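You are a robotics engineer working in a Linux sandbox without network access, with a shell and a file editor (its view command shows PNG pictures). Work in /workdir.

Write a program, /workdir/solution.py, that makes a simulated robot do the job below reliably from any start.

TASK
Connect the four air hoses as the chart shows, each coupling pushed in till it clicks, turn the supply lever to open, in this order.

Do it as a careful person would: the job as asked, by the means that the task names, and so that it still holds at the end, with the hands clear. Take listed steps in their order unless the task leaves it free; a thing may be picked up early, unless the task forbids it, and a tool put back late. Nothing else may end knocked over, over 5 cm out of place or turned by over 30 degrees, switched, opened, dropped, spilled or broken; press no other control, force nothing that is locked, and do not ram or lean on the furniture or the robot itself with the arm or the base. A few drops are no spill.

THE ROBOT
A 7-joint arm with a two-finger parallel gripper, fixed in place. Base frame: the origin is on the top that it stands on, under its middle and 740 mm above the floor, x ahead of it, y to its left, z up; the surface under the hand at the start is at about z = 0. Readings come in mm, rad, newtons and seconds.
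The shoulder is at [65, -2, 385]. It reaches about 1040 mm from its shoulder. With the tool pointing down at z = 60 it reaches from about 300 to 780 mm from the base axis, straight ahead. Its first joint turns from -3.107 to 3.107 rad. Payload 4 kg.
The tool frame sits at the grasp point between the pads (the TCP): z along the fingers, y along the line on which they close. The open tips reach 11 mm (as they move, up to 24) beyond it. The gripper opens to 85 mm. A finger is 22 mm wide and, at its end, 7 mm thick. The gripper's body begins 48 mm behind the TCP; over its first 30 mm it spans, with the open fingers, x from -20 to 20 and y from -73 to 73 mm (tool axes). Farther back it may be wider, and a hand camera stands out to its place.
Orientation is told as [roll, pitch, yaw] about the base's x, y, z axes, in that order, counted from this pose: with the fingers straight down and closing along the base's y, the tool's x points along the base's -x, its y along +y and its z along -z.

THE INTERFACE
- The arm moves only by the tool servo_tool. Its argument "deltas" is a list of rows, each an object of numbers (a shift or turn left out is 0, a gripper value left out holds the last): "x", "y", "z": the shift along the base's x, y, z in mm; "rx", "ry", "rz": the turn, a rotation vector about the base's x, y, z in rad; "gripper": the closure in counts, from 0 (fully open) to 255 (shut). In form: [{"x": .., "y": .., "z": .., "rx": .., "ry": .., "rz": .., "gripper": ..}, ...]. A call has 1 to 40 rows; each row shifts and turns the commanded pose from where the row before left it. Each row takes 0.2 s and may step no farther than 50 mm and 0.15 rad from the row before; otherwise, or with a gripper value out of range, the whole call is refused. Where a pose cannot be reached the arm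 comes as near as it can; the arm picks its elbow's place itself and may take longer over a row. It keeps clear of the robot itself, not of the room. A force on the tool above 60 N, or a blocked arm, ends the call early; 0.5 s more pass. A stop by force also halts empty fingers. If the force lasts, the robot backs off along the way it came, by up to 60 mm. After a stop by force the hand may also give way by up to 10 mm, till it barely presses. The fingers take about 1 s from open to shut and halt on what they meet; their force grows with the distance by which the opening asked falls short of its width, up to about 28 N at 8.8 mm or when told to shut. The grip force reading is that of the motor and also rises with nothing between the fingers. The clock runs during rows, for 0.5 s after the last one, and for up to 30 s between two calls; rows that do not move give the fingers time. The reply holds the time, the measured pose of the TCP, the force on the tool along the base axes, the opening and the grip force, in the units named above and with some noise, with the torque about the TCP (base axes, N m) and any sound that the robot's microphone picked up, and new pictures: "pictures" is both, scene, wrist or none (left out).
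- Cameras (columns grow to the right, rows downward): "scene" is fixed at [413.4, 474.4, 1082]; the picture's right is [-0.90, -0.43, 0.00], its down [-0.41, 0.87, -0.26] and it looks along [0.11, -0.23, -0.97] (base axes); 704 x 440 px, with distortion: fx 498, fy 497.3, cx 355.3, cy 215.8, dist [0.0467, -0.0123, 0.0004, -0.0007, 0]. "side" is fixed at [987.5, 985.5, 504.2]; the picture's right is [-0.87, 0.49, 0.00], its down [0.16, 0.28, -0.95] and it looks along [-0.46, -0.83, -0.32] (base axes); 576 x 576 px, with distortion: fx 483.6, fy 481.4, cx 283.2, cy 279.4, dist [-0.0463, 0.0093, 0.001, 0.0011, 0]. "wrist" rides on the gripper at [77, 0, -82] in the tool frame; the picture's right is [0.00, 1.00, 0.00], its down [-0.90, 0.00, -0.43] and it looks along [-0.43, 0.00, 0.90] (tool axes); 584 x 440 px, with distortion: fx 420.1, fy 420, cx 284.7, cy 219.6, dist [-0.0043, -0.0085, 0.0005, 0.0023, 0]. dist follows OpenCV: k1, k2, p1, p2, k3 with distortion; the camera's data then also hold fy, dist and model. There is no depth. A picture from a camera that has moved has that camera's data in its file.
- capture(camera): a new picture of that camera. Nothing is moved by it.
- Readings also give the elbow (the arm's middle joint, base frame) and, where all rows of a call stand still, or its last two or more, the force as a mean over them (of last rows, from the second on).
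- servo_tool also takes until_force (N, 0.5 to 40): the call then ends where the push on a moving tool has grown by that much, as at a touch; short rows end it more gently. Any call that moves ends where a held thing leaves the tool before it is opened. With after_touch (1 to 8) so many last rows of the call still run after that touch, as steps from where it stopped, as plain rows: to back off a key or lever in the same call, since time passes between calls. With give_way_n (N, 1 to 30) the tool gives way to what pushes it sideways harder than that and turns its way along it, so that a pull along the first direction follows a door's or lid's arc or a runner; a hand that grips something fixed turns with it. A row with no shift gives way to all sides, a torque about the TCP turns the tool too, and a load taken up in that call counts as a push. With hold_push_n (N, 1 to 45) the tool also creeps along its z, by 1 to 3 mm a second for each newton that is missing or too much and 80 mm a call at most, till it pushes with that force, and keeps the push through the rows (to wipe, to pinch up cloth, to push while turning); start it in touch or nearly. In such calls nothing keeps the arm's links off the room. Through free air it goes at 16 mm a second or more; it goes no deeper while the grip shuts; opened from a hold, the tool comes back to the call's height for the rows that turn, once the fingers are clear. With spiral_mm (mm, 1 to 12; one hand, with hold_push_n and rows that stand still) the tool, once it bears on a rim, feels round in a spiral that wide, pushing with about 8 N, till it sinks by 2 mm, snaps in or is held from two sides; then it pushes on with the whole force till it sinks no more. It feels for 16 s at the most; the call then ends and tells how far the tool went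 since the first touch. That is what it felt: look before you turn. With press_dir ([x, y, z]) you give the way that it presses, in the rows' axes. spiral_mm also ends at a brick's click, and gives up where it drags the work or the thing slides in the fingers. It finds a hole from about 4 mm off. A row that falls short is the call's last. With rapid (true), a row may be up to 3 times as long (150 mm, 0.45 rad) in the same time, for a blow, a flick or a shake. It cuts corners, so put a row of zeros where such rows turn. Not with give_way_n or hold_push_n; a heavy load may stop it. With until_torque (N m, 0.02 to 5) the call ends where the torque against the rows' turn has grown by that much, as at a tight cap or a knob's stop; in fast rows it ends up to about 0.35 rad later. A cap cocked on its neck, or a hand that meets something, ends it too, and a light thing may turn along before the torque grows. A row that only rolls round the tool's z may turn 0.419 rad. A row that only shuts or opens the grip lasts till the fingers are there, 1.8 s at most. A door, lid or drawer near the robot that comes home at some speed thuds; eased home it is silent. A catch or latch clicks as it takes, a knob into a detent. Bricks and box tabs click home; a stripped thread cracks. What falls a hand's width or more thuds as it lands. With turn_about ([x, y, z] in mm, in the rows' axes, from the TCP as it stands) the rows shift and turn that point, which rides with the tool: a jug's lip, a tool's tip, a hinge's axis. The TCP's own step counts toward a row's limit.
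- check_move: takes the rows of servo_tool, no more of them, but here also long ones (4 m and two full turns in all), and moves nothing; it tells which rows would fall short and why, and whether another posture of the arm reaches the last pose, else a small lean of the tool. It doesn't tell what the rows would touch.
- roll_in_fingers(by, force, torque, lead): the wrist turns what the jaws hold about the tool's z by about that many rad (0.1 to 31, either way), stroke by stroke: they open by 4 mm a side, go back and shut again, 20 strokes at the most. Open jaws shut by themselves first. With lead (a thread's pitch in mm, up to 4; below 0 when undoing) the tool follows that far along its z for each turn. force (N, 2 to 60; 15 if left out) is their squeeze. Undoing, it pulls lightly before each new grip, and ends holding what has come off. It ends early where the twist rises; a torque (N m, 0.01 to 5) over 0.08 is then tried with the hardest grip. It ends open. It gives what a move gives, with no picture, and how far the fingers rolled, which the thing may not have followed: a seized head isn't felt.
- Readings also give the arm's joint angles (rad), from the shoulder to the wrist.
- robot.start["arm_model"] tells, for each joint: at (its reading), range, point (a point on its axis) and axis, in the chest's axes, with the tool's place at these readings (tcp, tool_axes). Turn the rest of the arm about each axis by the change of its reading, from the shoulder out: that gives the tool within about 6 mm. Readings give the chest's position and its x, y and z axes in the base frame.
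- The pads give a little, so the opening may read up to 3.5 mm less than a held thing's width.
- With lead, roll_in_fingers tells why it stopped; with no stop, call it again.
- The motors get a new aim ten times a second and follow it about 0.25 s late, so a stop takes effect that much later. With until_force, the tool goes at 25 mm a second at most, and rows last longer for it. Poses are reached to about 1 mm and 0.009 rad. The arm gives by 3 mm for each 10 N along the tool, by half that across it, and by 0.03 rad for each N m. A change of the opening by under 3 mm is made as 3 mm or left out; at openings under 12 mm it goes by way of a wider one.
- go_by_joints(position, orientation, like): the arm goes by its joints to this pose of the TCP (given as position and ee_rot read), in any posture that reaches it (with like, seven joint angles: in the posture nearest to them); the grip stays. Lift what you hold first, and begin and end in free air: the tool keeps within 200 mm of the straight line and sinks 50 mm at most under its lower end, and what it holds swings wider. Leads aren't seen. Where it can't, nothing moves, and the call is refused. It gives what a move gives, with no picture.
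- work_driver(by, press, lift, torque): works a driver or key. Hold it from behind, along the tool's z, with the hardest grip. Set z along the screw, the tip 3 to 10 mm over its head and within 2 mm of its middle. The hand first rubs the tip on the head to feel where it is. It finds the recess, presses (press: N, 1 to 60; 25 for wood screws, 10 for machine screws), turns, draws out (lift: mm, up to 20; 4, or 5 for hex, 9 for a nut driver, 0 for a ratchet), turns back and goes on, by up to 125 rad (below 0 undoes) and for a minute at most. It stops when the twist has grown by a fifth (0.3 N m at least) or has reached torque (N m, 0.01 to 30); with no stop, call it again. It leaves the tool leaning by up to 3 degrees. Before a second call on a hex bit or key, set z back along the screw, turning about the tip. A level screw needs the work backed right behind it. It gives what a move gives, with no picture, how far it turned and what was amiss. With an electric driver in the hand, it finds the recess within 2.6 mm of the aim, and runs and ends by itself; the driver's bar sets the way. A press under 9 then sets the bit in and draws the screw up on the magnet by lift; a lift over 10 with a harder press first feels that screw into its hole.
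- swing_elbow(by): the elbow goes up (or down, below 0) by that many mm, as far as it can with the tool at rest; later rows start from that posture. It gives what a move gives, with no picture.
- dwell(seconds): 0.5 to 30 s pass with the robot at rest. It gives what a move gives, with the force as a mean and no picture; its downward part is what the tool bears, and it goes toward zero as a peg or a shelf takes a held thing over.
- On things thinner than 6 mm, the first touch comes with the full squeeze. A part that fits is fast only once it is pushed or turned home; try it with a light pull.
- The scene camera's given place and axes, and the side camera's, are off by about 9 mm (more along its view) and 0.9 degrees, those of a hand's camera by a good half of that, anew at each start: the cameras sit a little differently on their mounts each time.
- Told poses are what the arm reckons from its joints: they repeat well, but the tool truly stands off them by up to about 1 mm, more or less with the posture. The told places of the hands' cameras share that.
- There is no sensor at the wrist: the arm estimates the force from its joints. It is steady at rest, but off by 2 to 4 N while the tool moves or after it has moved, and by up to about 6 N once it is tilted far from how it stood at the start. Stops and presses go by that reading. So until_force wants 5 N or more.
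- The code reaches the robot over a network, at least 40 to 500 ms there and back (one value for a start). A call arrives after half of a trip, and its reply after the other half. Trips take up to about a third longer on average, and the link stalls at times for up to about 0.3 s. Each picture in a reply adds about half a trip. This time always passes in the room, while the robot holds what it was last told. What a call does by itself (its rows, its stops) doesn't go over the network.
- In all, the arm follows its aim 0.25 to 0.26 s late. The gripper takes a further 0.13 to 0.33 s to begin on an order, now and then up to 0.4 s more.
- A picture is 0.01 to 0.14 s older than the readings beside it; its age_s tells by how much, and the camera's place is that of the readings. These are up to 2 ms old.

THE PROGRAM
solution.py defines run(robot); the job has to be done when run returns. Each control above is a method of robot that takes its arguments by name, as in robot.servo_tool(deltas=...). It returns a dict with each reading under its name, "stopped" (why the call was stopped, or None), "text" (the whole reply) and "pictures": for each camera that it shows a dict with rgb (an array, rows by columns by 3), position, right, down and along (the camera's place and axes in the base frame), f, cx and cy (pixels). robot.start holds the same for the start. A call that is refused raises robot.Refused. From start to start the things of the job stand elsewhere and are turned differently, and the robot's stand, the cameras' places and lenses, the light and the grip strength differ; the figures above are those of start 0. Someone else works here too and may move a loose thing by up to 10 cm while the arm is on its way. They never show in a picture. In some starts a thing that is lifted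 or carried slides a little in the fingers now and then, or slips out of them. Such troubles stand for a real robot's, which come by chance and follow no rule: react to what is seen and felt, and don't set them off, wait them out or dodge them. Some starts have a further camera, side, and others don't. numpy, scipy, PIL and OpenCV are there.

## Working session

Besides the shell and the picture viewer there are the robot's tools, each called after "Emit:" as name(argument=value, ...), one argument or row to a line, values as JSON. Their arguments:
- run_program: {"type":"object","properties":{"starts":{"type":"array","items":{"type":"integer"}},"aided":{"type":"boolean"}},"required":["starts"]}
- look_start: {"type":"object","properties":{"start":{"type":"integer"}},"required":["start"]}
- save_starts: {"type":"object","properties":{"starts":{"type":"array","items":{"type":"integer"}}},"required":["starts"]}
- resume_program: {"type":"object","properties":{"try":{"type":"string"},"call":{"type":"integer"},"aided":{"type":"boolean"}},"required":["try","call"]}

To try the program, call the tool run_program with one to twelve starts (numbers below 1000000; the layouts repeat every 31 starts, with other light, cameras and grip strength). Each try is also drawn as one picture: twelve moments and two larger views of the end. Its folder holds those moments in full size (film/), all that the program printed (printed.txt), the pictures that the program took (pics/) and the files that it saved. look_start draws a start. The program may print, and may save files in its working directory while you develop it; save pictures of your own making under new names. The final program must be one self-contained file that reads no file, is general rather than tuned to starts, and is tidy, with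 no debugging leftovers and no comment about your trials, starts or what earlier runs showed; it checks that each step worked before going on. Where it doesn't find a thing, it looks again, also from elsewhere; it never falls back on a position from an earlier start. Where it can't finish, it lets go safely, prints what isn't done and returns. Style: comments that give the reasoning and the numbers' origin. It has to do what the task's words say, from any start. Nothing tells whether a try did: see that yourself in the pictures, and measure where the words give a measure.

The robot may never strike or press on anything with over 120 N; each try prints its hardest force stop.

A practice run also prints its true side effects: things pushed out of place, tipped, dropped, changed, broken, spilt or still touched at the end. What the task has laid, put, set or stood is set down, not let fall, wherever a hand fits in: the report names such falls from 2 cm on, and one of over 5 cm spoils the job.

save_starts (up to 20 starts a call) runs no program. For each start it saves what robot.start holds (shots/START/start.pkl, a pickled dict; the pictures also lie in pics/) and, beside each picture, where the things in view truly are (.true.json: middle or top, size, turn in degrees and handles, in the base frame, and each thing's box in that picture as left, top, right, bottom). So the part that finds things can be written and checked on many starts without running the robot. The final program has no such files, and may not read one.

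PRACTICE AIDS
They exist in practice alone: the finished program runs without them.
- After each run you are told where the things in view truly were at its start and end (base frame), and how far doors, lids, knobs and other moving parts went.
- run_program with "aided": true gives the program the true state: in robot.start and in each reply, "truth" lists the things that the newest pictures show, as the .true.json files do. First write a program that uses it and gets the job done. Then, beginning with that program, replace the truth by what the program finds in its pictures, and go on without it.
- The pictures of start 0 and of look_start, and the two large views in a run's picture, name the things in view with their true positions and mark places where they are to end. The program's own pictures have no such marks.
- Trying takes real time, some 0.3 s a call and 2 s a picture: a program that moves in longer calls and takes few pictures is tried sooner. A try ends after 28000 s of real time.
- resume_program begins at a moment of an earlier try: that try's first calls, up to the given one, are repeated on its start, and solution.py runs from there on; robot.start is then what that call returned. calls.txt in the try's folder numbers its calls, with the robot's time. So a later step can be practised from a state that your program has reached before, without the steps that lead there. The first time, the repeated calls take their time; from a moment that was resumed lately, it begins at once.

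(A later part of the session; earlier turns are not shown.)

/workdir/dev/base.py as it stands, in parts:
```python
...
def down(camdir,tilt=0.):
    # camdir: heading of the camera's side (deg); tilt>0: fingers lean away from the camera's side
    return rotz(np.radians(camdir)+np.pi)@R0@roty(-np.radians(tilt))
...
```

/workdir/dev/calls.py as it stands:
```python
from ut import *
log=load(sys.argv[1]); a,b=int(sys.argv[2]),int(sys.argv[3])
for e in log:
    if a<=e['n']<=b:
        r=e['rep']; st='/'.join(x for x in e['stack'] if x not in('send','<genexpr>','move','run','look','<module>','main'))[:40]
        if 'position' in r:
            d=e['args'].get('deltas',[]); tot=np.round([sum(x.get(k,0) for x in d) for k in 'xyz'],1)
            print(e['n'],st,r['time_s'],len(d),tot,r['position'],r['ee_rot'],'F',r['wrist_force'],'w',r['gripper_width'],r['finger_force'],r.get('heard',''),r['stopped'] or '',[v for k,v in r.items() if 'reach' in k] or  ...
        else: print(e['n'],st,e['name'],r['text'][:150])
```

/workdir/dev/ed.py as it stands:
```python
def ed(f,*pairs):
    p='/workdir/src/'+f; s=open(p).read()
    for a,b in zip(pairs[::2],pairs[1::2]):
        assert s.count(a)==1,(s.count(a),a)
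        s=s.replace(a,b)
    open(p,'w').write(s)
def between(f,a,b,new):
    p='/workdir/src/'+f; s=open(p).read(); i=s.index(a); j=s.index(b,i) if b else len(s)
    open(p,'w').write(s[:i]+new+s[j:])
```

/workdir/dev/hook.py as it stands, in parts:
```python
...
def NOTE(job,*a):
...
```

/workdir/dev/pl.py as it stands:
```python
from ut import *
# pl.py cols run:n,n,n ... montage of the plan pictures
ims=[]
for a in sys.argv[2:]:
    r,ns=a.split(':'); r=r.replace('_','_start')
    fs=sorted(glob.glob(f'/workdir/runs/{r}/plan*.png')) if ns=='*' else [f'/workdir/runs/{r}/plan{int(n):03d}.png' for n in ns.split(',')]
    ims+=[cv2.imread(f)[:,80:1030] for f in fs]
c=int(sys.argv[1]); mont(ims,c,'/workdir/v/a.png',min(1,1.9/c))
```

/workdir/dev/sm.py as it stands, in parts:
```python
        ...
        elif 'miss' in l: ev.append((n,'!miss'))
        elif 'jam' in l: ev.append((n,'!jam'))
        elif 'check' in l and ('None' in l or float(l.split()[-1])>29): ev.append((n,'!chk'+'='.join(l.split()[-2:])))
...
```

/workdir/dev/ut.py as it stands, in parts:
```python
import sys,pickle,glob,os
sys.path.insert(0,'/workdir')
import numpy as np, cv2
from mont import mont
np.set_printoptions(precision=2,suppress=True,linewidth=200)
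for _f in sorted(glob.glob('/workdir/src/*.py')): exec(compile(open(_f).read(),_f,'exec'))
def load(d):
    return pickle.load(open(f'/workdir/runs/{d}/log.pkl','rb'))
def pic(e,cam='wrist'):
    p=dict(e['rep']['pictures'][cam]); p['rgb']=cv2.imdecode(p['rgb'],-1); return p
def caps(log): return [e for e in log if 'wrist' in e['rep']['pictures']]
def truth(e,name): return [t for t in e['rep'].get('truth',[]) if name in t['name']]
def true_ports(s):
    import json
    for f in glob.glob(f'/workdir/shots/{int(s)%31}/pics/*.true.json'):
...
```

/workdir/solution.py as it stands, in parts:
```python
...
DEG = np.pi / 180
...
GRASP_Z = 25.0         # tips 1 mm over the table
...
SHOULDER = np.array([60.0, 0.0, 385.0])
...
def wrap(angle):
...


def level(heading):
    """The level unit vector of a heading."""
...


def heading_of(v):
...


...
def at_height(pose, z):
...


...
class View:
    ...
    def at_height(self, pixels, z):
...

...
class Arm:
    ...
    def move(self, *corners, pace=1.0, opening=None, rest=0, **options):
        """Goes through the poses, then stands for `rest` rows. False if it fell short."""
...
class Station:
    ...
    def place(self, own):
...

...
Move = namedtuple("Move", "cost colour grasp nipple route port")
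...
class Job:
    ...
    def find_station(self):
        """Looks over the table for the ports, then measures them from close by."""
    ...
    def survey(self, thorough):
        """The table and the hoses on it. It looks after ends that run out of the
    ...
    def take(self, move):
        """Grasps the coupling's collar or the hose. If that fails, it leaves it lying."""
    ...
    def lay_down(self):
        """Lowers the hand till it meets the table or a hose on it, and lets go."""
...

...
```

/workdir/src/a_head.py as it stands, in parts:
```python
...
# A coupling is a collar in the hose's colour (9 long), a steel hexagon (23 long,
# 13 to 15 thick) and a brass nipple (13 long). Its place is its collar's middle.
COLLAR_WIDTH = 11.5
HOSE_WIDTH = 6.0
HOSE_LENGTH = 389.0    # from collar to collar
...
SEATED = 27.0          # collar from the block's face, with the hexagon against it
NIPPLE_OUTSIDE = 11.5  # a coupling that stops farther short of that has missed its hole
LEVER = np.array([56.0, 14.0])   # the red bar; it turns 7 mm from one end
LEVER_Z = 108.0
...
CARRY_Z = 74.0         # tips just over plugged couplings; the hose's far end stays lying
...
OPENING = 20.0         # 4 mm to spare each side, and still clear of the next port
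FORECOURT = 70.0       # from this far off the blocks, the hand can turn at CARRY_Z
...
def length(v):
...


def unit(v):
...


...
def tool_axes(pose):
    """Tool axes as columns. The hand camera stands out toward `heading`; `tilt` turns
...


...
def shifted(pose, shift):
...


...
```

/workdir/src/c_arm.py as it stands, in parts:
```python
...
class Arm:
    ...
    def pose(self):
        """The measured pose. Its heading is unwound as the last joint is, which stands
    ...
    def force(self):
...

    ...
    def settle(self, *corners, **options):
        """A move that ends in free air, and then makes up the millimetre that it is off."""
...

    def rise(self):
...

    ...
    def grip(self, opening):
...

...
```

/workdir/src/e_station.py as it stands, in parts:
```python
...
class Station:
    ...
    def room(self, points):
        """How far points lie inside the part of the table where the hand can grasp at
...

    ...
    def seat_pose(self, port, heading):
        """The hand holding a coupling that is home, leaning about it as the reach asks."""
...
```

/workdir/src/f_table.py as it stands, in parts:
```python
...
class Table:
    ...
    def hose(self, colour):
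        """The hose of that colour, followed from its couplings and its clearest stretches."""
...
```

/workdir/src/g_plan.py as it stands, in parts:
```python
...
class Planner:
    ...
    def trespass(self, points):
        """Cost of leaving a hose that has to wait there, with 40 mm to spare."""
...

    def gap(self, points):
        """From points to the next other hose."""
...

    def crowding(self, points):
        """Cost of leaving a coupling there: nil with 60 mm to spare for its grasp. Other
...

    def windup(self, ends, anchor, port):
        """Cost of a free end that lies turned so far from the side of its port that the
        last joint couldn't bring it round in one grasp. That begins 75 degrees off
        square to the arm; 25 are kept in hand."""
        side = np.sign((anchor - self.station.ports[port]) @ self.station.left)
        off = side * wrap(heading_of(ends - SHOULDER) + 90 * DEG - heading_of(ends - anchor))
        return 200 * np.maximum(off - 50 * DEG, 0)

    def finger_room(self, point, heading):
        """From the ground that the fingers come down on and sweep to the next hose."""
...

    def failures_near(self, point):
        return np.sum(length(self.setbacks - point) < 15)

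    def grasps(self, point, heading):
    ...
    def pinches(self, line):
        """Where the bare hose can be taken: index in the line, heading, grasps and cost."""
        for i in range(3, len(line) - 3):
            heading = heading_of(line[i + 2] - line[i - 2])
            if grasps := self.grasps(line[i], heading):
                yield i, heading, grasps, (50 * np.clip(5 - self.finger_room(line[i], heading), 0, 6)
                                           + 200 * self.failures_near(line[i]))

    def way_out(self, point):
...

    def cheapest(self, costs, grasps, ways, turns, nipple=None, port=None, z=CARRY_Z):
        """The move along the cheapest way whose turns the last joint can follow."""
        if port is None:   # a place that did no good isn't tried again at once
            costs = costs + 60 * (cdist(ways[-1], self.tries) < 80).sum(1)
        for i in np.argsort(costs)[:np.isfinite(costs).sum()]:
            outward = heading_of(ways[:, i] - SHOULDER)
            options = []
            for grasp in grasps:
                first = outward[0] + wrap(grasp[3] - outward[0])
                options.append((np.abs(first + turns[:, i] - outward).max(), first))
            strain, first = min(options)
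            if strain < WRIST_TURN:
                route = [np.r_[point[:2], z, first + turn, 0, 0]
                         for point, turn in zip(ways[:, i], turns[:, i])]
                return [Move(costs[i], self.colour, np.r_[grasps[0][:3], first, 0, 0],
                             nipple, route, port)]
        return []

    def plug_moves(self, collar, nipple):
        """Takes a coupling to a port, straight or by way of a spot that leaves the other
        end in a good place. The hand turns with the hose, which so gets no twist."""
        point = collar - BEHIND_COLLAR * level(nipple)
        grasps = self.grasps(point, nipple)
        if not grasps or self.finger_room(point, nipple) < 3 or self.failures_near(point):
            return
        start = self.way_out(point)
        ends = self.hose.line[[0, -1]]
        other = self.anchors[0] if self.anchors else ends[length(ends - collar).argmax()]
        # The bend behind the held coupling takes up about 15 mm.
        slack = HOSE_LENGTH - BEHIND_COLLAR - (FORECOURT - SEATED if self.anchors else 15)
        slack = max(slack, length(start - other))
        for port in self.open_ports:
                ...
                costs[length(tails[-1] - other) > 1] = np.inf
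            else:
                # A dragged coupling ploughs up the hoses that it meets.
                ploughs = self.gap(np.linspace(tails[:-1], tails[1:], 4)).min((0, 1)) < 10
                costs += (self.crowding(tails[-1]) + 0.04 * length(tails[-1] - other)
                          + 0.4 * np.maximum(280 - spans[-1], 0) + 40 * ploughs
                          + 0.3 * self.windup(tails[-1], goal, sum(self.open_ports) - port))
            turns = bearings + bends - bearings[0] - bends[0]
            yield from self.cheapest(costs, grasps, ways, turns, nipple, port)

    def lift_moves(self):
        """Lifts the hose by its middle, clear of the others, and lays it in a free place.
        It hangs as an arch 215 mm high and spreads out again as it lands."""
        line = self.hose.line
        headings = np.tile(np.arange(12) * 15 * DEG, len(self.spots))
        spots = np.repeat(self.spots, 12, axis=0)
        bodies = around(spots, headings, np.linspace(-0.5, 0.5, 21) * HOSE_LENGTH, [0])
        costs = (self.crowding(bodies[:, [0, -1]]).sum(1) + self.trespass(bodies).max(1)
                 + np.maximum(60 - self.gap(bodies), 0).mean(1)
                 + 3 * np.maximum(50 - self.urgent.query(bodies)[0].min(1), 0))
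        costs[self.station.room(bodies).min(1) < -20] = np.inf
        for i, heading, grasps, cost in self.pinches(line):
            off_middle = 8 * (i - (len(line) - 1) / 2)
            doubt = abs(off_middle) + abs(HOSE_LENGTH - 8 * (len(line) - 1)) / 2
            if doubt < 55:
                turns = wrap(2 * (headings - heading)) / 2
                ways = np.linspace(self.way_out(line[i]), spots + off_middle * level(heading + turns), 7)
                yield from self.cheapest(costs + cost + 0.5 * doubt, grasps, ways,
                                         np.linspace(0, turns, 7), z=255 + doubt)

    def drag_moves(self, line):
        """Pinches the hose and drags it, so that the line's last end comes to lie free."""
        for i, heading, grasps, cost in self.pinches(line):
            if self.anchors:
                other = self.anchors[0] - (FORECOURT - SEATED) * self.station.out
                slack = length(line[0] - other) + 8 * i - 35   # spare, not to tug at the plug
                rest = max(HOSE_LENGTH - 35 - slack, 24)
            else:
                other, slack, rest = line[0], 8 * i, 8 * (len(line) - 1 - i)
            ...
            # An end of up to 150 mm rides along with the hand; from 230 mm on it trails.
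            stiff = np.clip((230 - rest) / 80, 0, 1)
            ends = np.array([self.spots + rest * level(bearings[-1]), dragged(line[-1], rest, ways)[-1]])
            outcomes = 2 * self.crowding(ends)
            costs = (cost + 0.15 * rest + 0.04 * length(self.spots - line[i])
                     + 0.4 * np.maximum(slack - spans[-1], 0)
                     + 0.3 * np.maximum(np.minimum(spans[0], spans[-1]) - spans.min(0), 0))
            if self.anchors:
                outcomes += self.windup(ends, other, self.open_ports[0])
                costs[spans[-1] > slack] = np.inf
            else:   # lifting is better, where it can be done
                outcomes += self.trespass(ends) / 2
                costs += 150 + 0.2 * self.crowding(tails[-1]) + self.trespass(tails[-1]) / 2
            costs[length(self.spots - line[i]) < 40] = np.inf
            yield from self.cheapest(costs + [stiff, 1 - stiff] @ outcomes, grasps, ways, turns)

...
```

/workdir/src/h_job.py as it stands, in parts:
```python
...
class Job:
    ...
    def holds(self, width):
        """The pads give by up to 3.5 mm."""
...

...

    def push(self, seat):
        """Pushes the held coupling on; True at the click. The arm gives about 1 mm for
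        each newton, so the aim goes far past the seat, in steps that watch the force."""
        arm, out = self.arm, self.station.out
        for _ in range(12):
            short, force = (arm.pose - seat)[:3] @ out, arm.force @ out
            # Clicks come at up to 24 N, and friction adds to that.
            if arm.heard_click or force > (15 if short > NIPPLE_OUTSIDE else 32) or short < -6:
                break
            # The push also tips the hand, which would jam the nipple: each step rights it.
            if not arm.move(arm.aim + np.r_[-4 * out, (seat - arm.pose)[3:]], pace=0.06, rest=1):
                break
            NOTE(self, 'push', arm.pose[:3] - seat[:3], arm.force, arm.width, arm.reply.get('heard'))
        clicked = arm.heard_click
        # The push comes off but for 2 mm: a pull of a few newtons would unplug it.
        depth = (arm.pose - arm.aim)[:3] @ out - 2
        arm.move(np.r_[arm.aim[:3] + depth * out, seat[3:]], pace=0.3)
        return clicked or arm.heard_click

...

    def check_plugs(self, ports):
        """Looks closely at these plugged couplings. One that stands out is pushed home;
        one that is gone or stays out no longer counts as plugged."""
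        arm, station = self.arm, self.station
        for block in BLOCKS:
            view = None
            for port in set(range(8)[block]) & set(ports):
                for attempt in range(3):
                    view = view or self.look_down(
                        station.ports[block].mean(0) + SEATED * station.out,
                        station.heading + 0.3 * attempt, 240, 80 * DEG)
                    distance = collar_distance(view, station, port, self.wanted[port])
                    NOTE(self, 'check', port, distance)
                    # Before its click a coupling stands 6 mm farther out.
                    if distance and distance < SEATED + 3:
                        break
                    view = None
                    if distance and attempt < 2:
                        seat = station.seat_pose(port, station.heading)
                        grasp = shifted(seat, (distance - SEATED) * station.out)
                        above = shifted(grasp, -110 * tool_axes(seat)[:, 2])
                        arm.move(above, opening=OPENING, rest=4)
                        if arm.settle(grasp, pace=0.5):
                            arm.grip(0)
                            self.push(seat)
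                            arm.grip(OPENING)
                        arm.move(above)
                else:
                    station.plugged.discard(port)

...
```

View /workdir/v/a.png

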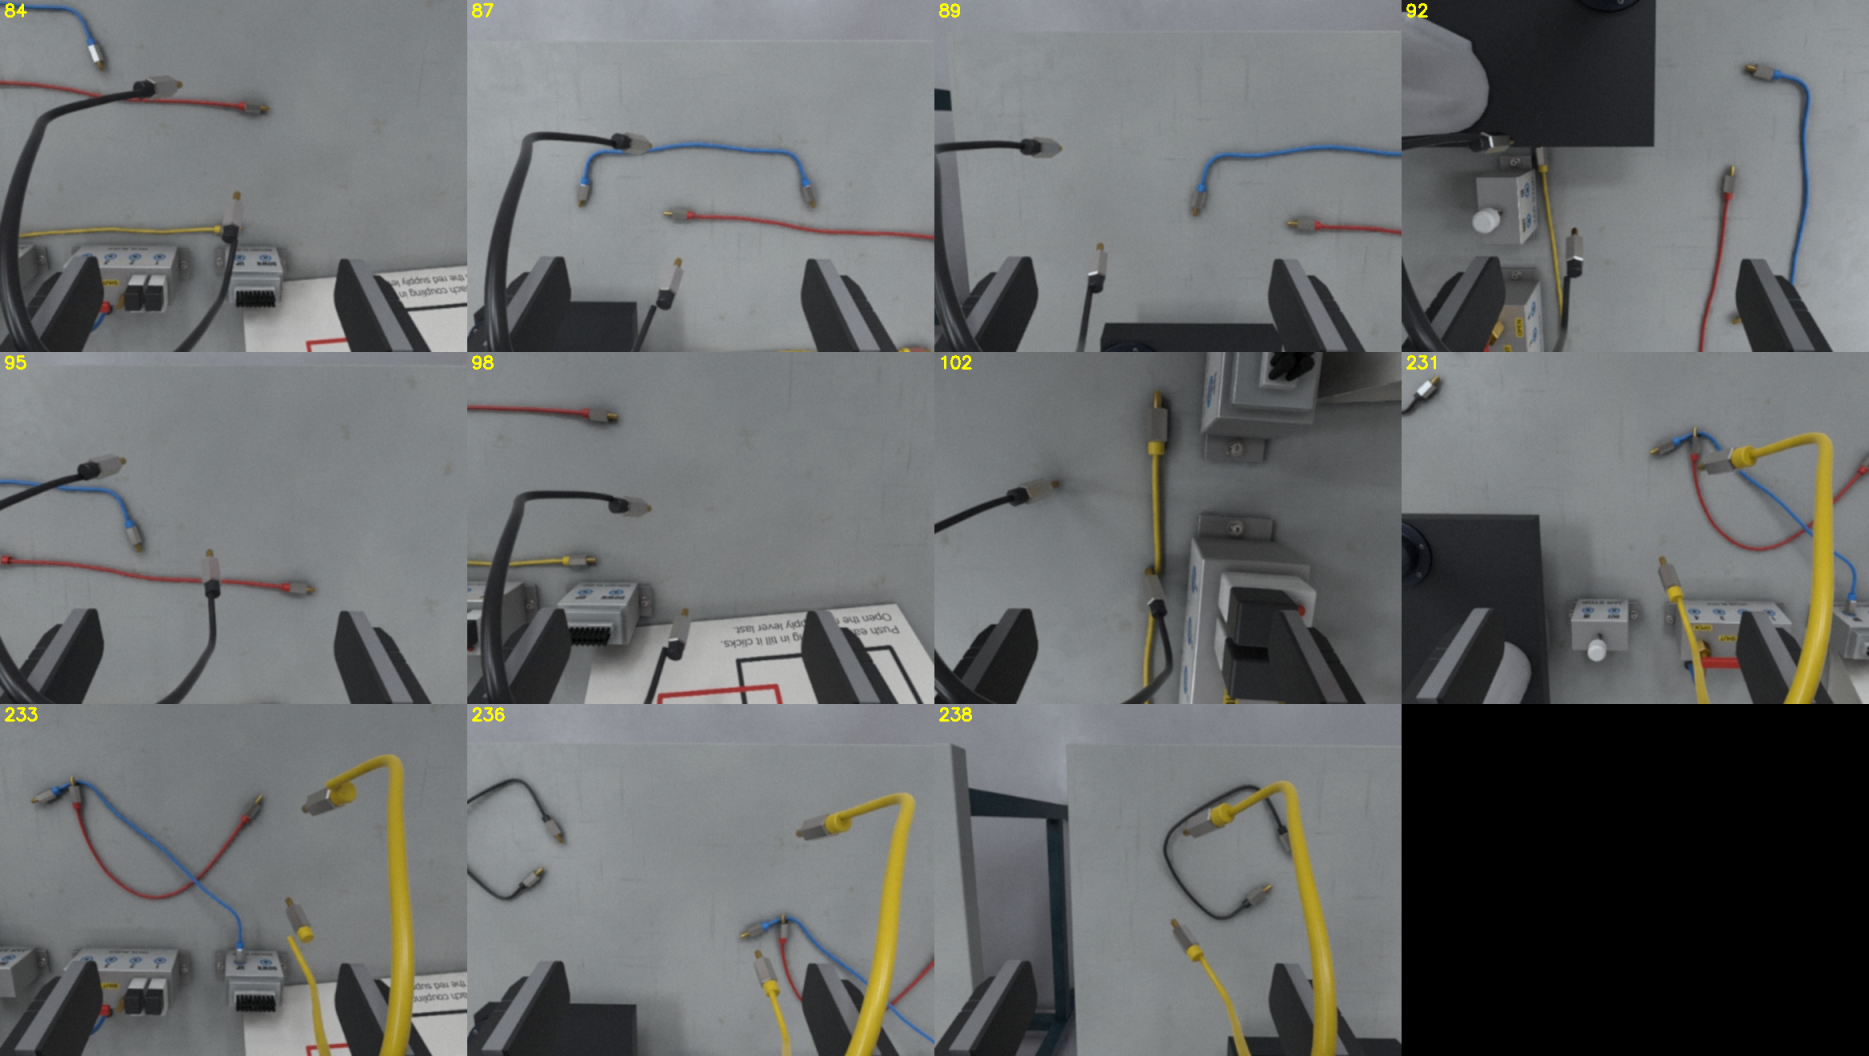

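```bash
cd /workdir && cat > dev/x2.py <<'E'

def _run(robot):
    job=Job(robot); arm=job.arm; job.find_station(); st=job.station; job.wanted=np.array([3,0,0,1,3,2,1,2])
    for colour,side,goal,hd in ((0,215,[-380,420,0],0),(1,150,[0,420,0],0),(2,215,[-480,250,0],60),(0,180,[100,330,0],0),(1,215,[-400,430,0],0),(None,)*4):
        table,hoses=job.survey(False); NOTE(job,table,hoses,[],None)
        if colour is None: break
        line=hoses[colour].line; i=len(line)//2
        h=heading_of(line[i+2]-line[i-2]); o=heading_of(line[i]-SHOULDER); h=o+wrap(2*(h-o))/2
        mv=Move(0,colour,np.r_[line[i][:2],GRASP_Z,h,0,0],None,None,None)
        if not job.take(mv): print('no take'); continue
        way=st.heading+hd*DEG; h2=h+wrap(2*(way+90*DEG-h))/2
        g=st.place(goal)
        arc=[np.r_[(g-side*(1-np.sin(a))*level(way))[:2],GRASP_Z+215*np.cos(a),h2,0,0] for a in np.linspace(0,80,7)*DEG]
        arm.move(at_height(arm.aim,260),at_height(arc[0],260),pace=0.7,rest=3)
        arm.move(*arc,pace=0.45)
        job.lay_down()
E
cat src/*.py dev/hook.py dev/x2.py > solution.py
```

```text
(no output)
```

Emit:
run_program(
  starts=[27,16],
  aided=true,
)

```text
start 27: the program ran to its end; ended at 246 s after 151 calls; force stops 0; side effects: none; picture: runs/022_start27/film.png
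truly, at the start (base frame, mm): blue air hose middle [420.0, 332.0, 3.0]; blue hose coupling middle [633.0, 330.0, 7.0], turned -91.0 degrees; blue hose coupling middle [208.0, 338.0, 7.0], turned -91.0 degrees; black air hose middle [411.0, 183.0, 3.0]; black hose coupling middle [621.0, 166.0, 7.0], turned -94.0 degrees; black hose coupling middle [204.0, 158.0, 7.0], turned -71.0 degrees; red air hose middle [582.0, 370.0, 3.0]; red hose coupling middle [794.0, 381.0, 7.0], turned -88.0 degrees; red hose coupling middle [370.0, 364.0, 7.0], turned -88.0 degrees; yellow air hose middle [600.0, 213.0, 5.0]; yellow hose coupling middle [807.0, 261.0, 7.0], turned -77.0 degrees; yellow hose coupling middle [393.0, 168.0, 7.0], turned -86.0 degrees; supply lever middle [471.0, 120.0, 108.0], turned to 0.0 degrees (shut 0.0, open 90.0)
truly, at the end (base frame, mm): blue air hose middle [585.0, 431.0, 4.0]; blue hose coupling middle [720.0, 311.0, 7.0], turned 30.0 degrees; blue hose coupling middle [410.0, 395.0, 7.0], turned 129.0 degrees; black air hose middle [412.0, 185.0, 3.0]; black hose coupling middle [622.0, 166.0, 7.0], turned -97.0 degrees; black hose coupling middle [204.0, 158.0, 7.0], turned -72.0 degrees; red air hose middle [107.0, 528.0, 8.0]; red hose coupling middle [213.0, 434.0, 8.0], turned -5.0 degrees; red hose coupling middle [2.0, 415.0, 7.0], turned 167.0 degrees; yellow air hose middle [48.0, 386.0, 3.0]; yellow hose coupling middle [221.0, 480.0, 7.0], turned -78.0 degrees; yellow hose coupling middle [-43.0, 211.0, 7.0], turned -15.0 degrees; supply lever middle [471.0, 120.0, 108.0], turned to 0.0 degrees (shut 0.0, open 90.0)
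truly, parts that move: supply lever turns from 0 (shut) to 90 (open) degrees: 0 at the start, 0 to 0 on the way, 0 at the end
real 475 cpu 9

start 16: the program ran to its end; ended at 353 s after 171 calls; force stops 0; side effects: none; picture: runs/022_start16/film.png
truly, at the start (base frame, mm): blue air hose middle [282.0, 224.0, 3.0]; blue hose coupling middle [494.0, 216.0, 7.0], turned -93.0 degrees; blue hose coupling middle [70.0, 235.0, 7.0], turned -93.0 degrees; black air hose middle [529.0, 112.0, 3.0]; black hose coupling middle [737.0, 69.0, 7.0], turned -101.0 degrees; black hose coupling middle [320.0, 150.0, 7.0], turned -101.0 degrees; red air hose middle [388.0, 303.0, 3.0]; red hose coupling middle [600.0, 286.0, 7.0], turned -95.0 degrees; red hose coupling middle [176.0, 325.0, 7.0], turned -95.0 degrees; yellow air hose middle [351.0, 84.0, 3.0]; yellow hose coupling middle [563.0, 93.0, 7.0], turned -87.0 degrees; yellow hose coupling middle [139.0, 72.0, 7.0], turned -87.0 degrees; supply lever middle [371.0, 20.0, 108.0], turned to 0.0 degrees (shut 0.0, open 90.0)
truly, at the end (base frame, mm): blue air hose middle [477.0, 348.0, 4.0]; blue hose coupling middle [596.0, 251.0, 7.0], turned 22.0 degrees; blue hose coupling middle [380.0, 239.0, 7.0], turned -179.0 degrees; black air hose middle [529.0, 112.0, 3.0]; black hose coupling middle [737.0, 69.0, 7.0], turned -101.0 degrees; black hose coupling middle [320.0, 150.0, 7.0], turned -101.0 degrees; red air hose middle [6.0, 423.0, 4.0]; red hose coupling middle [134.0, 340.0, 7.0], turned 30.0 degrees; red hose coupling middle [-92.0, 303.0, 7.0], turned 172.0 degrees; yellow air hose middle [351.0, 84.0, 3.0]; yellow hose coupling middle [563.0, 93.0, 7.0], turned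 -87.0 degrees; yellow hose coupling middle [139.0, 72.0, 7.0], turned -87.0 degrees; supply lever middle [371.0, 20.0, 108.0], turned to 0.0 degrees (shut 0.0, open 90.0)
truly, parts that move: supply lever turns from 0 (shut) to 90 (open) degrees: 0 at the start, 0 to 0 on the way, 0 at the end
no take
real 583 cpu 11
```

```bash
cd /workdir/dev && python pl.py 3 '022_27:*' '022_16:*'
```

```text
(no output)
```

View /workdir/v/a.png

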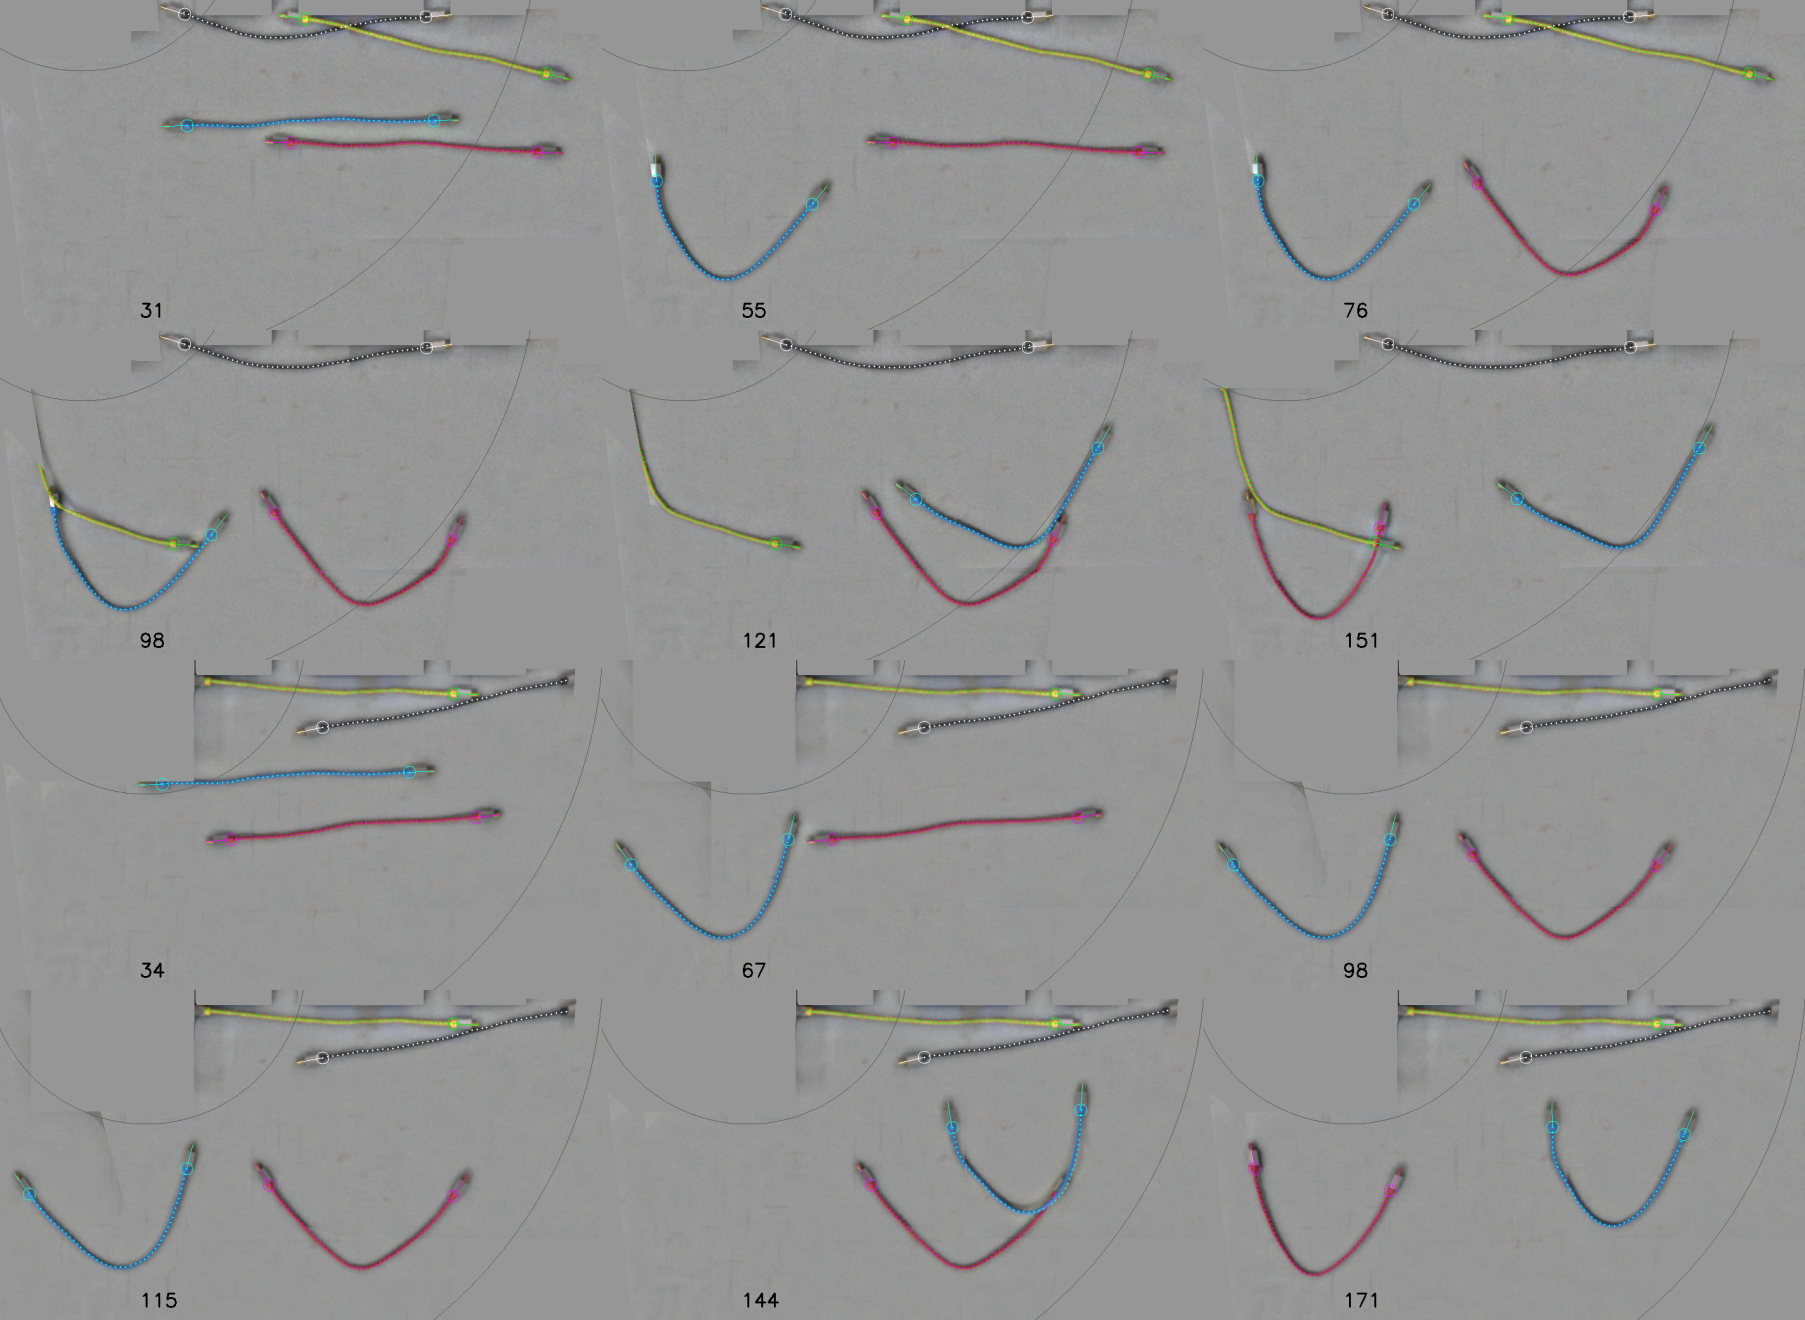

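```bash
cd /workdir/dev && python calls.py 020_start9 328 338 | cut -c1-250; grep PLAN ../runs/020_start9/notes.txt | tail -7; python pl.py 3 020_9:445,464,487,508,527,547
```

```text
328 settle/take/carry_out/connect_hoses 513.2 1 [0.9 0.9 1. ] [514.7, 403.1, 40.8] [0.004, -0.003, -2.92] F [-0.8, -0.1, -0.8] w 21.5 0.0    
329 take/carry_out/connect_hoses 514.7 2 [  0.    0.  -16.5] [515.1, 403.0, 24.5] [0.004, -0.003, -2.92] F [0.4, 0.1, 0.3] w 21.5 0.0    
330 grip/take/carry_out/connect_hoses 516.1 1 [0 0 0] [515.1, 403.1, 24.7] [0.004, -0.003, -2.92] F [0.4, 0.2, 0.6] w 11.6 36.5    
331 carry_out/connect_hoses 518.6 10 [ -15.  -146.9   49.5] [502.0, 273.5, 74.6] [0.001, -0.002, 2.803] F [0.2, 1.2, -0.9] w 0.0 29.8  stopped in row 10: the held thing left the tool; the commanded pose is now the measured one  
332 carry_out/connect_hoses 519.7 2 [-0. 25.  0.] [501.5, 298.4, 74.6] [0.005, -0.001, 2.805] F [-0.9, -0.1, -1.2] w 0.0 30.3    
333 carry_out/connect_hoses 522.1 9 [ -32.1 -154.3   -0.6] [469.7, 143.9, 74.2] [-0.002, 0.002, 2.101] F [-1.1, 0.5, -0.8] w 0.0 30.2    
334 grip/let_go/lay_down/carry_out/connect_h 523.5 1 [0 0 0] [469.2, 144.4, 73.9] [-0.002, 0.0, 2.101] F [-1.5, -0.3, -0.7] w 20.9 0.0    
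335 rise/let_go/lay_down/carry_out 524.5 2 [ 0.  0. 81.] [469.8, 143.9, 155.8] [-0.005, 0.002, 2.099] F [0.1, -0.1, -1.1] w 20.9 0.1    
336 look_at/survey/next_move/connect_hoses 527.5 8 [ 58.8  42.6 108.6] [528.2, 186.5, 262.5] [0.003, 0.08, -3.082] F [-0.5, 0.7, -1.1] w 85.3 0.1    
337 look_at/survey/next_move/connect_hoses 529.7 8 [ 58.8  42.6 108.6] [585.6, 228.3, 370.9] [0.002, 0.16, -1.981] F [-0.5, 0.1, -0.4] w 85.3 0.1    
338 look_at/survey/next_move/connect_hoses 531.9 4 [22.  16.  40.7] [608.5, 244.7, 412.7] [0.0, 0.19, -1.573] F [-1.4, 0.9, -0.1] w 85.3 0.1    
413 639.3 PLAN [('yel', 5, 319)] -> ('yellow', 5)
445 685.7 PLAN [('yel', None, 8)] -> ('yellow', None)
464 714.2 PLAN [('yel', None, 18)] -> ('yellow', None)
487 748.7 PLAN [('yel', None, 319)] -> ('yellow', None)
508 780.5 PLAN [('yel', None, 629)] -> ('yellow', None)
527 810.7 PLAN [('yel', None, 940)] -> ('yellow', None)
547 842.0 PLAN [('yel', 7, 1209)] -> ('yellow', 7)
```

View /workdir/v/a.png

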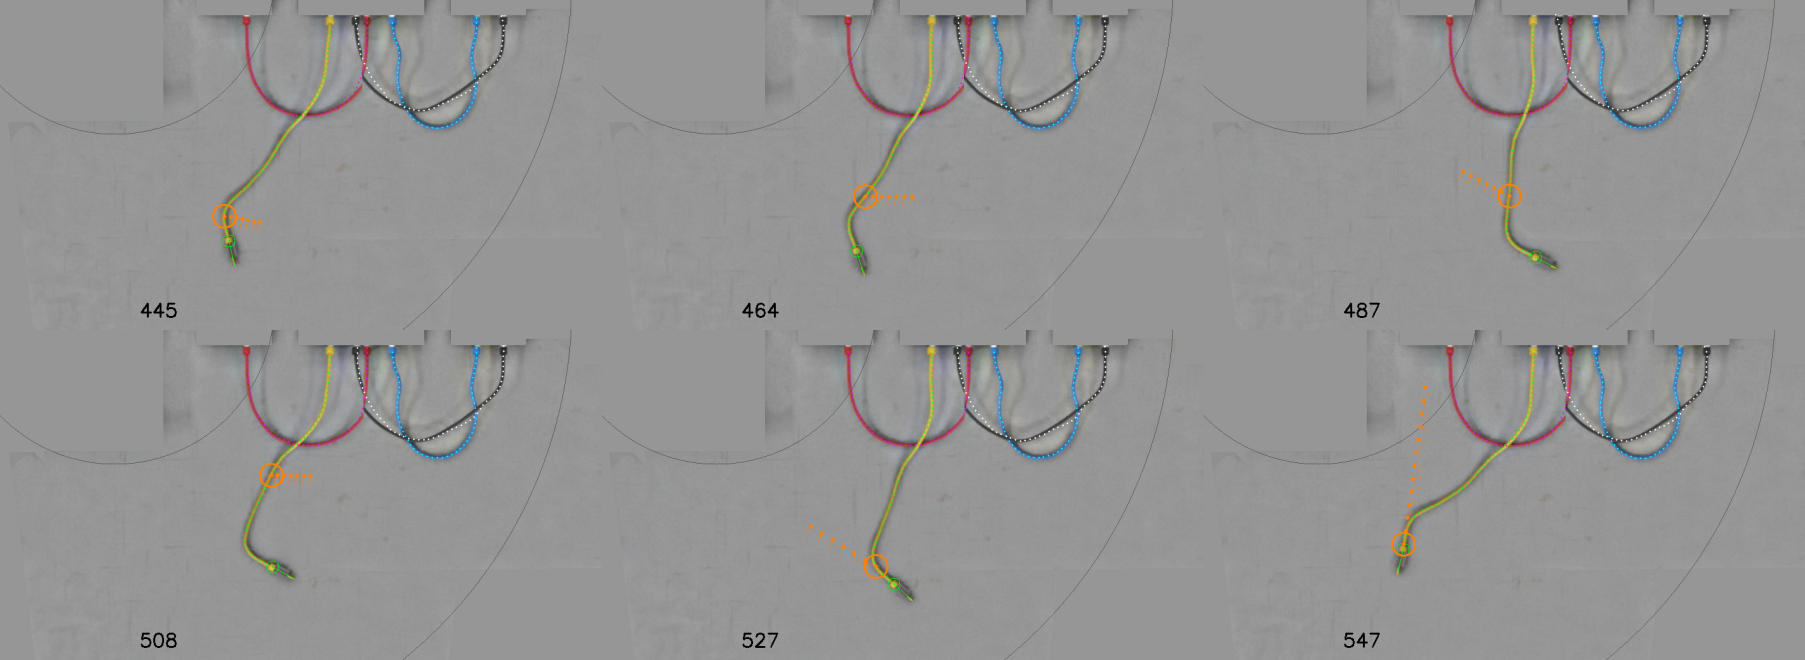

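```bash
cd /workdir/dev && python - <<'E'
from ed import *
between('g_plan.py','    def lift_moves(self):','    def drag_moves(',
'''    def lift_moves(self):
        """Lifts the hose by its middle, clear of the others, and lays it in a free place.
        It hangs as an arch 215 mm high, which would kink if it were stood on its tips.
        So it is tipped over sideways, and comes to lie as a V 260 wide and 135 deep."""
        line = self.hose.line
        headings = np.tile(np.arange(18) * 20 * DEG, len(self.spots))
        spots, ahead = np.repeat(self.spots, 18, axis=0), level(headings - 90 * DEG)
        legs = np.linspace(-1, 1, 21)[:, None, None]
        bodies = spots + 130 * legs * level(headings) - 135 * np.abs(legs) ** 1.6 * ahead
        arc = np.linspace(0, 80 * DEG, 7)
        landings = spots - 180 * (1 - np.sin(arc))[:, None, None] * ahead
        costs = (self.crowding(bodies[[0, -1]]).sum(0) + self.trespass(bodies).max(0)
                 + np.maximum(60 - self.gap(bodies), 0).mean(0)
                 + 3 * np.maximum(50 - self.urgent.query(bodies)[0].min(0), 0))
        costs[self.station.room(np.r_[bodies, landings]).min(0) < -20] = np.inf
        for i, heading, grasps, cost in self.pinches(line):
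            # How far this may be from the middle, with what doesn't show of the hose.
            doubt = 8 * abs(i - (len(line) - 1) / 2) + abs(HOSE_LENGTH - 8 * (len(line) - 1)) / 2
            if doubt < 55:
                ways = np.r_[np.linspace(self.way_out(line[i]), landings[0], 7), landings]
                turns = np.outer(np.minimum(np.arange(14) / 6, 1),
                                 wrap(2 * (headings - heading)) / 2)
                heights = np.r_[[255 + doubt] * 7, GRASP_Z + (215 + doubt) * np.cos(arc)]
                yield from self.cheapest(costs + cost + 0.5 * doubt, grasps, ways, turns, heights)

''')
ed('g_plan.py',
'def cheapest(self, costs, grasps, ways, turns, nipple=None, port=None, z=CARRY_Z):','def cheapest(self, costs, grasps, ways, turns, heights=CARRY_Z, nipple=None, port=None):',
'''                route = [np.r_[point[:2], z, first + turn, 0, 0]
                         for point, turn in zip(ways[:, i], turns[:, i])]
''','''                route = np.c_[ways[:, i], first + turns[:, i], np.zeros((len(ways), 2))]
                route[:, 2] = heights
''',
'ways, turns, nipple, port)','ways, turns, nipple=nipple, port=port)',
'''    def windup(self, ends, anchor, port):
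        """Cost of a free end that lies turned so far from the side of its port that the
        last joint couldn't bring it round in one grasp. That begins 75 degrees off
        square to the arm; 25 are kept in hand."""
''','''    def windup(self, ends, anchor, port, bend=0):
        """Cost of a free end that lies turned so far from the side of its port that the
        last joint couldn't bring it round in one grasp. That begins 75 degrees off
        square to the arm; 25 are kept in hand, and the `bend` that the end may keep."""
''',
'np.maximum(off - 50 * DEG, 0)','np.maximum(off + max(-side * bend, 0) - 50 * DEG, 0)',
'''                outcomes += self.windup(ends, other, self.open_ports[0])
''','''                bend = wrap(heading_of(line[-1] - line[-3]) - heading_of(line[-1] - other))
                outcomes += self.windup(ends, other, self.open_ports[0], bend)
''',
'''    def failures_near(self, point):
        return np.sum(length(self.setbacks - point) < 15)
''','''    def failures_near(self, point, radius):
        return np.sum(length(self.setbacks - point) < radius)
''',
'''                yield i, heading, grasps, (50 * np.clip(5 - self.finger_room(line[i], heading), 0, 6)
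                                           + 200 * self.failures_near(line[i]))
''','''                cramped = np.clip(5 - self.finger_room(line[i], heading), 0, 6)
                failures = self.failures_near(line[i], 15) + self.failures_near(line[i], 60)
                yield i, heading, grasps, 50 * cramped + 100 * failures
''',
'or self.failures_near(point):','or self.failures_near(point, 15):')

between('h_job.py','    def push(self, seat):','    def check_plugs(',
'''    def short_of(self, pose):
        """How far the hand is from that pose, along the ports' axis."""
        return (self.arm.pose - pose)[:3] @ self.station.out

    def push(self, seat):
        """Pushes the held coupling on; True at the click. The arm gives about 1 mm for
        each newton, so the aim goes far past the seat, in steps that watch the force."""
        arm, out = self.arm, self.station.out
        # A coupling that is askew jams. Swaying it under the push takes it through the
        # place where it is straight.
        sways = np.diff([[0, 0], [0, 4], [4, 0], [-4, 0], [0, -4], [0, 7]], axis=0).tolist()
        for _ in range(18):
            short = self.short_of(seat)
            # Clicks come at up to 24 N; friction adds to that.
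            if arm.force @ out < 27 and self.short_of(arm.aim) < 28:
                # The push also bends the hand off the port's axis: each step puts it back.
                step = shifted(seat - arm.pose, (short - 4) * out)
            elif sways:
                step = np.r_[tool_axes(seat)[:, 1:] @ sways.pop(0), 0, 0, 0]
                NOTE(self, 'sway')
            else:
                break
            outside = short > NIPPLE - 2 and arm.force @ out > 15
            if arm.heard_click or outside or short < -6 or not arm.move(
                    arm.aim + step, pace=0.08, rest=1):
                break
            NOTE(self, 'push', arm.pose[:3] - seat[:3], arm.force, arm.width, arm.reply.get('heard'))
        clicked = arm.heard_click
        # The push comes off but for 2 mm: a pull of a few newtons would unplug it.
        arm.move(shifted(seat, (self.short_of(seat) - 2) * out), pace=0.3)
        return clicked or arm.heard_click

    def feel_for_hole(self, seat):
        """Touches the block with the nipple until it sinks in; gives the seat as found.
        The hole takes it from 1.5 mm off, so the touches lie 2.5 mm apart. Lower ones
        come first, since the hose's weight can tip the nipple up between the pads."""
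        arm, out, across = self.arm, self.station.out, tool_axes(seat)[:, 1:]
        face = NIPPLE + 0.5
        for aside, lower in ((0, 0), (0, 2.5), (0, 5), (2.2, 1.2), (-2.2, 1.2), (0, -2.5),
                             (2.2, 3.7), (-2.2, 3.7), (2.2, -1.2), (-2.2, -1.2), (0, 7.5)):
            before = shifted(seat, (NIPPLE + 8) * out + across @ [aside, lower])
            if not (arm.settle(before, pace=0.5) and self.holds(COLLAR_WIDTH)):
                break
            arm.move(shifted(before, -15 * out), pace=0.08)
            if self.short_of(seat) < face - 2:
                return shifted(seat, across @ [aside, lower / 3])   # the hole levels it again
            NOTE(self, 'miss', self.short_of(seat))
            face = max(face, self.short_of(seat))
            arm.move(before, pace=0.3)
        return None

    def insert(self, seat):
        """Plugs the held coupling in and lets go of it; False, still holding it, if no
        click comes."""
        arm, out = self.arm, self.station.out
        found = self.feel_for_hole(seat)
        clicked = found is not None and self.push(found)
        if not clicked and self.short_of(seat) < UNLATCHED + 1:
            NOTE(self, 'jam')
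            # It is askew in the fingers, but deep enough to stay while they take it anew.
            arm.grip(OPENING)
            arm.settle(shifted(seat, (UNLATCHED + 1) * out), pace=0.2)
            arm.grip(0)
            clicked = self.holds(COLLAR_WIDTH) and self.push(seat)
        if clicked:
            arm.grip(OPENING)
            arm.move(shifted(arm.aim, 3 * out - 30 * tool_axes(seat)[:, 2]))
            arm.rise()
        return clicked

    def plug(self, port, route):
        """Carries the held coupling to its port and plugs it in, or else lays it down."""
        arm, station = self.arm, self.station
        inward = route[-1, 3] + wrap(2 * (station.heading - route[-1, 3])) / 2
        seat = station.seat_pose(port, inward)
        route[-5:, 4] = np.linspace(0, seat[4], 5)
        if arm.move(*route, pace=0.8):
            if self.insert(seat):
                station.plugged.add(port)
                self.tries.clear()
                return
            arm.move(shifted(seat, (FORECOURT - SEATED) * station.out), pace=0.3)
            arm.move(at_height(arm.aim, CARRY_Z), route[-5], pace=0.7)
        NOTE(self, 'carry failed', arm.width, arm.reply['stopped'])
        self.lay_down()

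    def shift(self, route):
        """Carries the held hose to its new place. Hanging ends first come to rest."""
        aloft = route[:, 2] == route[0, 2]
        if self.arm.move(*route[aloft], pace=0.7, rest=3) and not aloft.all():
            self.arm.move(*route[~aloft], pace=0.45)
        self.lay_down()

    def carry_out(self, move):
        self.tries[move.colour].append(move.route[-1, :3] * [1, 1, 0])
        if not self.take(move):
            self.setbacks.append(move.grasp[:3] * [1, 1, 0])
            return
        route = np.vstack([at_height(self.arm.aim, move.route[0, 2]), move.route])
        if move.port is None:
            self.shift(route)
        else:
            self.plug(move.port, route)

''')
ed('h_job.py','''                    # Before its click a coupling stands 6 mm farther out.
                    if distance and distance < SEATED + 3:''','''                    if distance and distance < SEATED + UNLATCHED / 2:''')
ed('a_head.py','NIPPLE_OUTSIDE = 11.5  # a coupling that stops farther short of that has missed its hole\n',
'UNLATCHED = 6.0        # just before its click, a coupling stands so much farther out\n',
'COLLAR_WIDTH = 11.5\n','NIPPLE = 13.0\nCOLLAR_WIDTH = 11.5\n',' and a brass nipple (13 long).',' and a brass nipple.')
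E
sed -i "s/        elif 'jam' in l:/        elif 'sway' in l: ev.append((n,'!sway'))\n        elif 'jam' in l:/" sm.py; cat t12.py
```

```text
from t6 import *
# offline planning on logged surveys: t12.py cols run:n,n   (first survey only: nothing plugged)
ims=[]; W=np.array([3,0,0,1,3,2,1,2])
for a in sys.argv[2:]:
    r,ns=a.split(':'); r=r.replace('_','_start'); P,m=calib(r); S=Station(P); log=load(r)
    for n in map(int,ns.split(',')):
        es=[]
        for e in log[:n][::-1]:
            if 'next_move' not in e['stack'] and 'survey' not in e['stack']: break
            if e['name']=='capture' and 'check_plugs' not in e['stack']: es.append(e)
        T=Table(S,[View(pic(e),m) for e in es]); hs=[T.hose(k) for k in range(4)]; t=time.time()
        ps=[Planner(S,dict(enumerate(hs)),k,W,[],[]) for k in range(4)]; ms=[p.best() for p in ps]
        print(r,n,round(time.time()-t,1),[('BRYK'[k],''.join('BRYK'[u] for u in hs[k].under),int(p.hindered),int(p.in_the_way),mv.port,int(mv.cost)) for k,(p,mv) in enumerate(zip(ps,ms))])
        im=draw(T,hs); mv=min(ms,key=lambda m:m.cost); px=lambda p:tuple(np.round((p[:2]-T.corner[:2])).astype(int).tolist())
        cv2.circle(im,px(mv.grasp),18,(0,128,255),2)
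        for p in mv.route: cv2.circle(im,px(p),3,(0,128,255),-1)
        if p[2]>200: cv2.line(im,px(p[:3]-195*level(p[3])),px(p[:3]+195*level(p[3])),(0,128,255),1)
        ims.append(im[:,100:1050])
c=int(sys.argv[1]); mont(ims,c,'/workdir/v/a.png',min(1,1.9/c))
```

```bash
cd /workdir/dev && python - <<'E'
import re
for f in('t12.py','hook.py'):
    s=open(f).read()
    s=re.sub(r"if p\[2\]>200: cv2.line\(im.*\n","if mv.route[0][2]>200: [cv2.line(im,px(p),px(p[:3]+k*130*level(p[3])-135*unit((p-mv.route[7])[:3]*[1,1,0])),(0,128,255),1) for k in(-1,1)]\n",s)
    open(f,'w').write(s)
E
python t12.py 4 020_9:41 020_14:38 020_15:38 020_16:38 020_17:39 020_19:38 020_21:38 020_27:37
```

```text
020_start9 41 0.8 [('B', 'K', 1, 1, None, 1506), ('R', '', 1, 0, None, 1202), ('Y', '', 1, 1, None, 602), ('K', 'Y', 1, 1, None, 1522)]
020_start14 38 0.8 [('B', 'Y', 1, 1, None, 1518), ('R', 'Y', 1, 1, None, 1614), ('Y', '', 1, 1, None, 602), ('K', '', 1, 1, None, 602)]
020_start15 38 0.8 [('B', '', 1, 1, None, 602), ('R', '', 1, 0, None, 1210), ('Y', '', 1, 1, None, 602), ('K', '', 1, 1, None, 602)]
020_start16 38 0.7 [('B', '', 1, 1, None, 602), ('R', '', 1, 0, None, 1202), ('Y', '', 1, 1, None, 938), ('K', '', 1, 1, None, 610)]
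020_start17 39 0.8 [('B', '', 1, 1, None, 606), ('R', '', 1, 0, None, 1202), ('Y', 'K', 1, 1, None, 1564), ('K', '', 1, 1, None, 602)]
020_start19 38 0.8 [('B', '', 1, 1, None, 602), ('R', '', 1, 0, None, 1202), ('Y', '', 1, 1, None, 602), ('K', '', 1, 1, None, 824)]
020_start21 38 0.8 [('B', '', 1, 1, None, 602), ('R', '', 1, 0, None, 1202), ('Y', 'K', 1, 1, None, 1502), ('K', '', 1, 1, None, 602)]
020_start27 37 0.7 [('B', '', 1, 1, None, 602), ('R', '', 1, 0, None, 1202), ('Y', '', 1, 1, None, 602), ('K', 'Y', 1, 1, None, 1506)]
```

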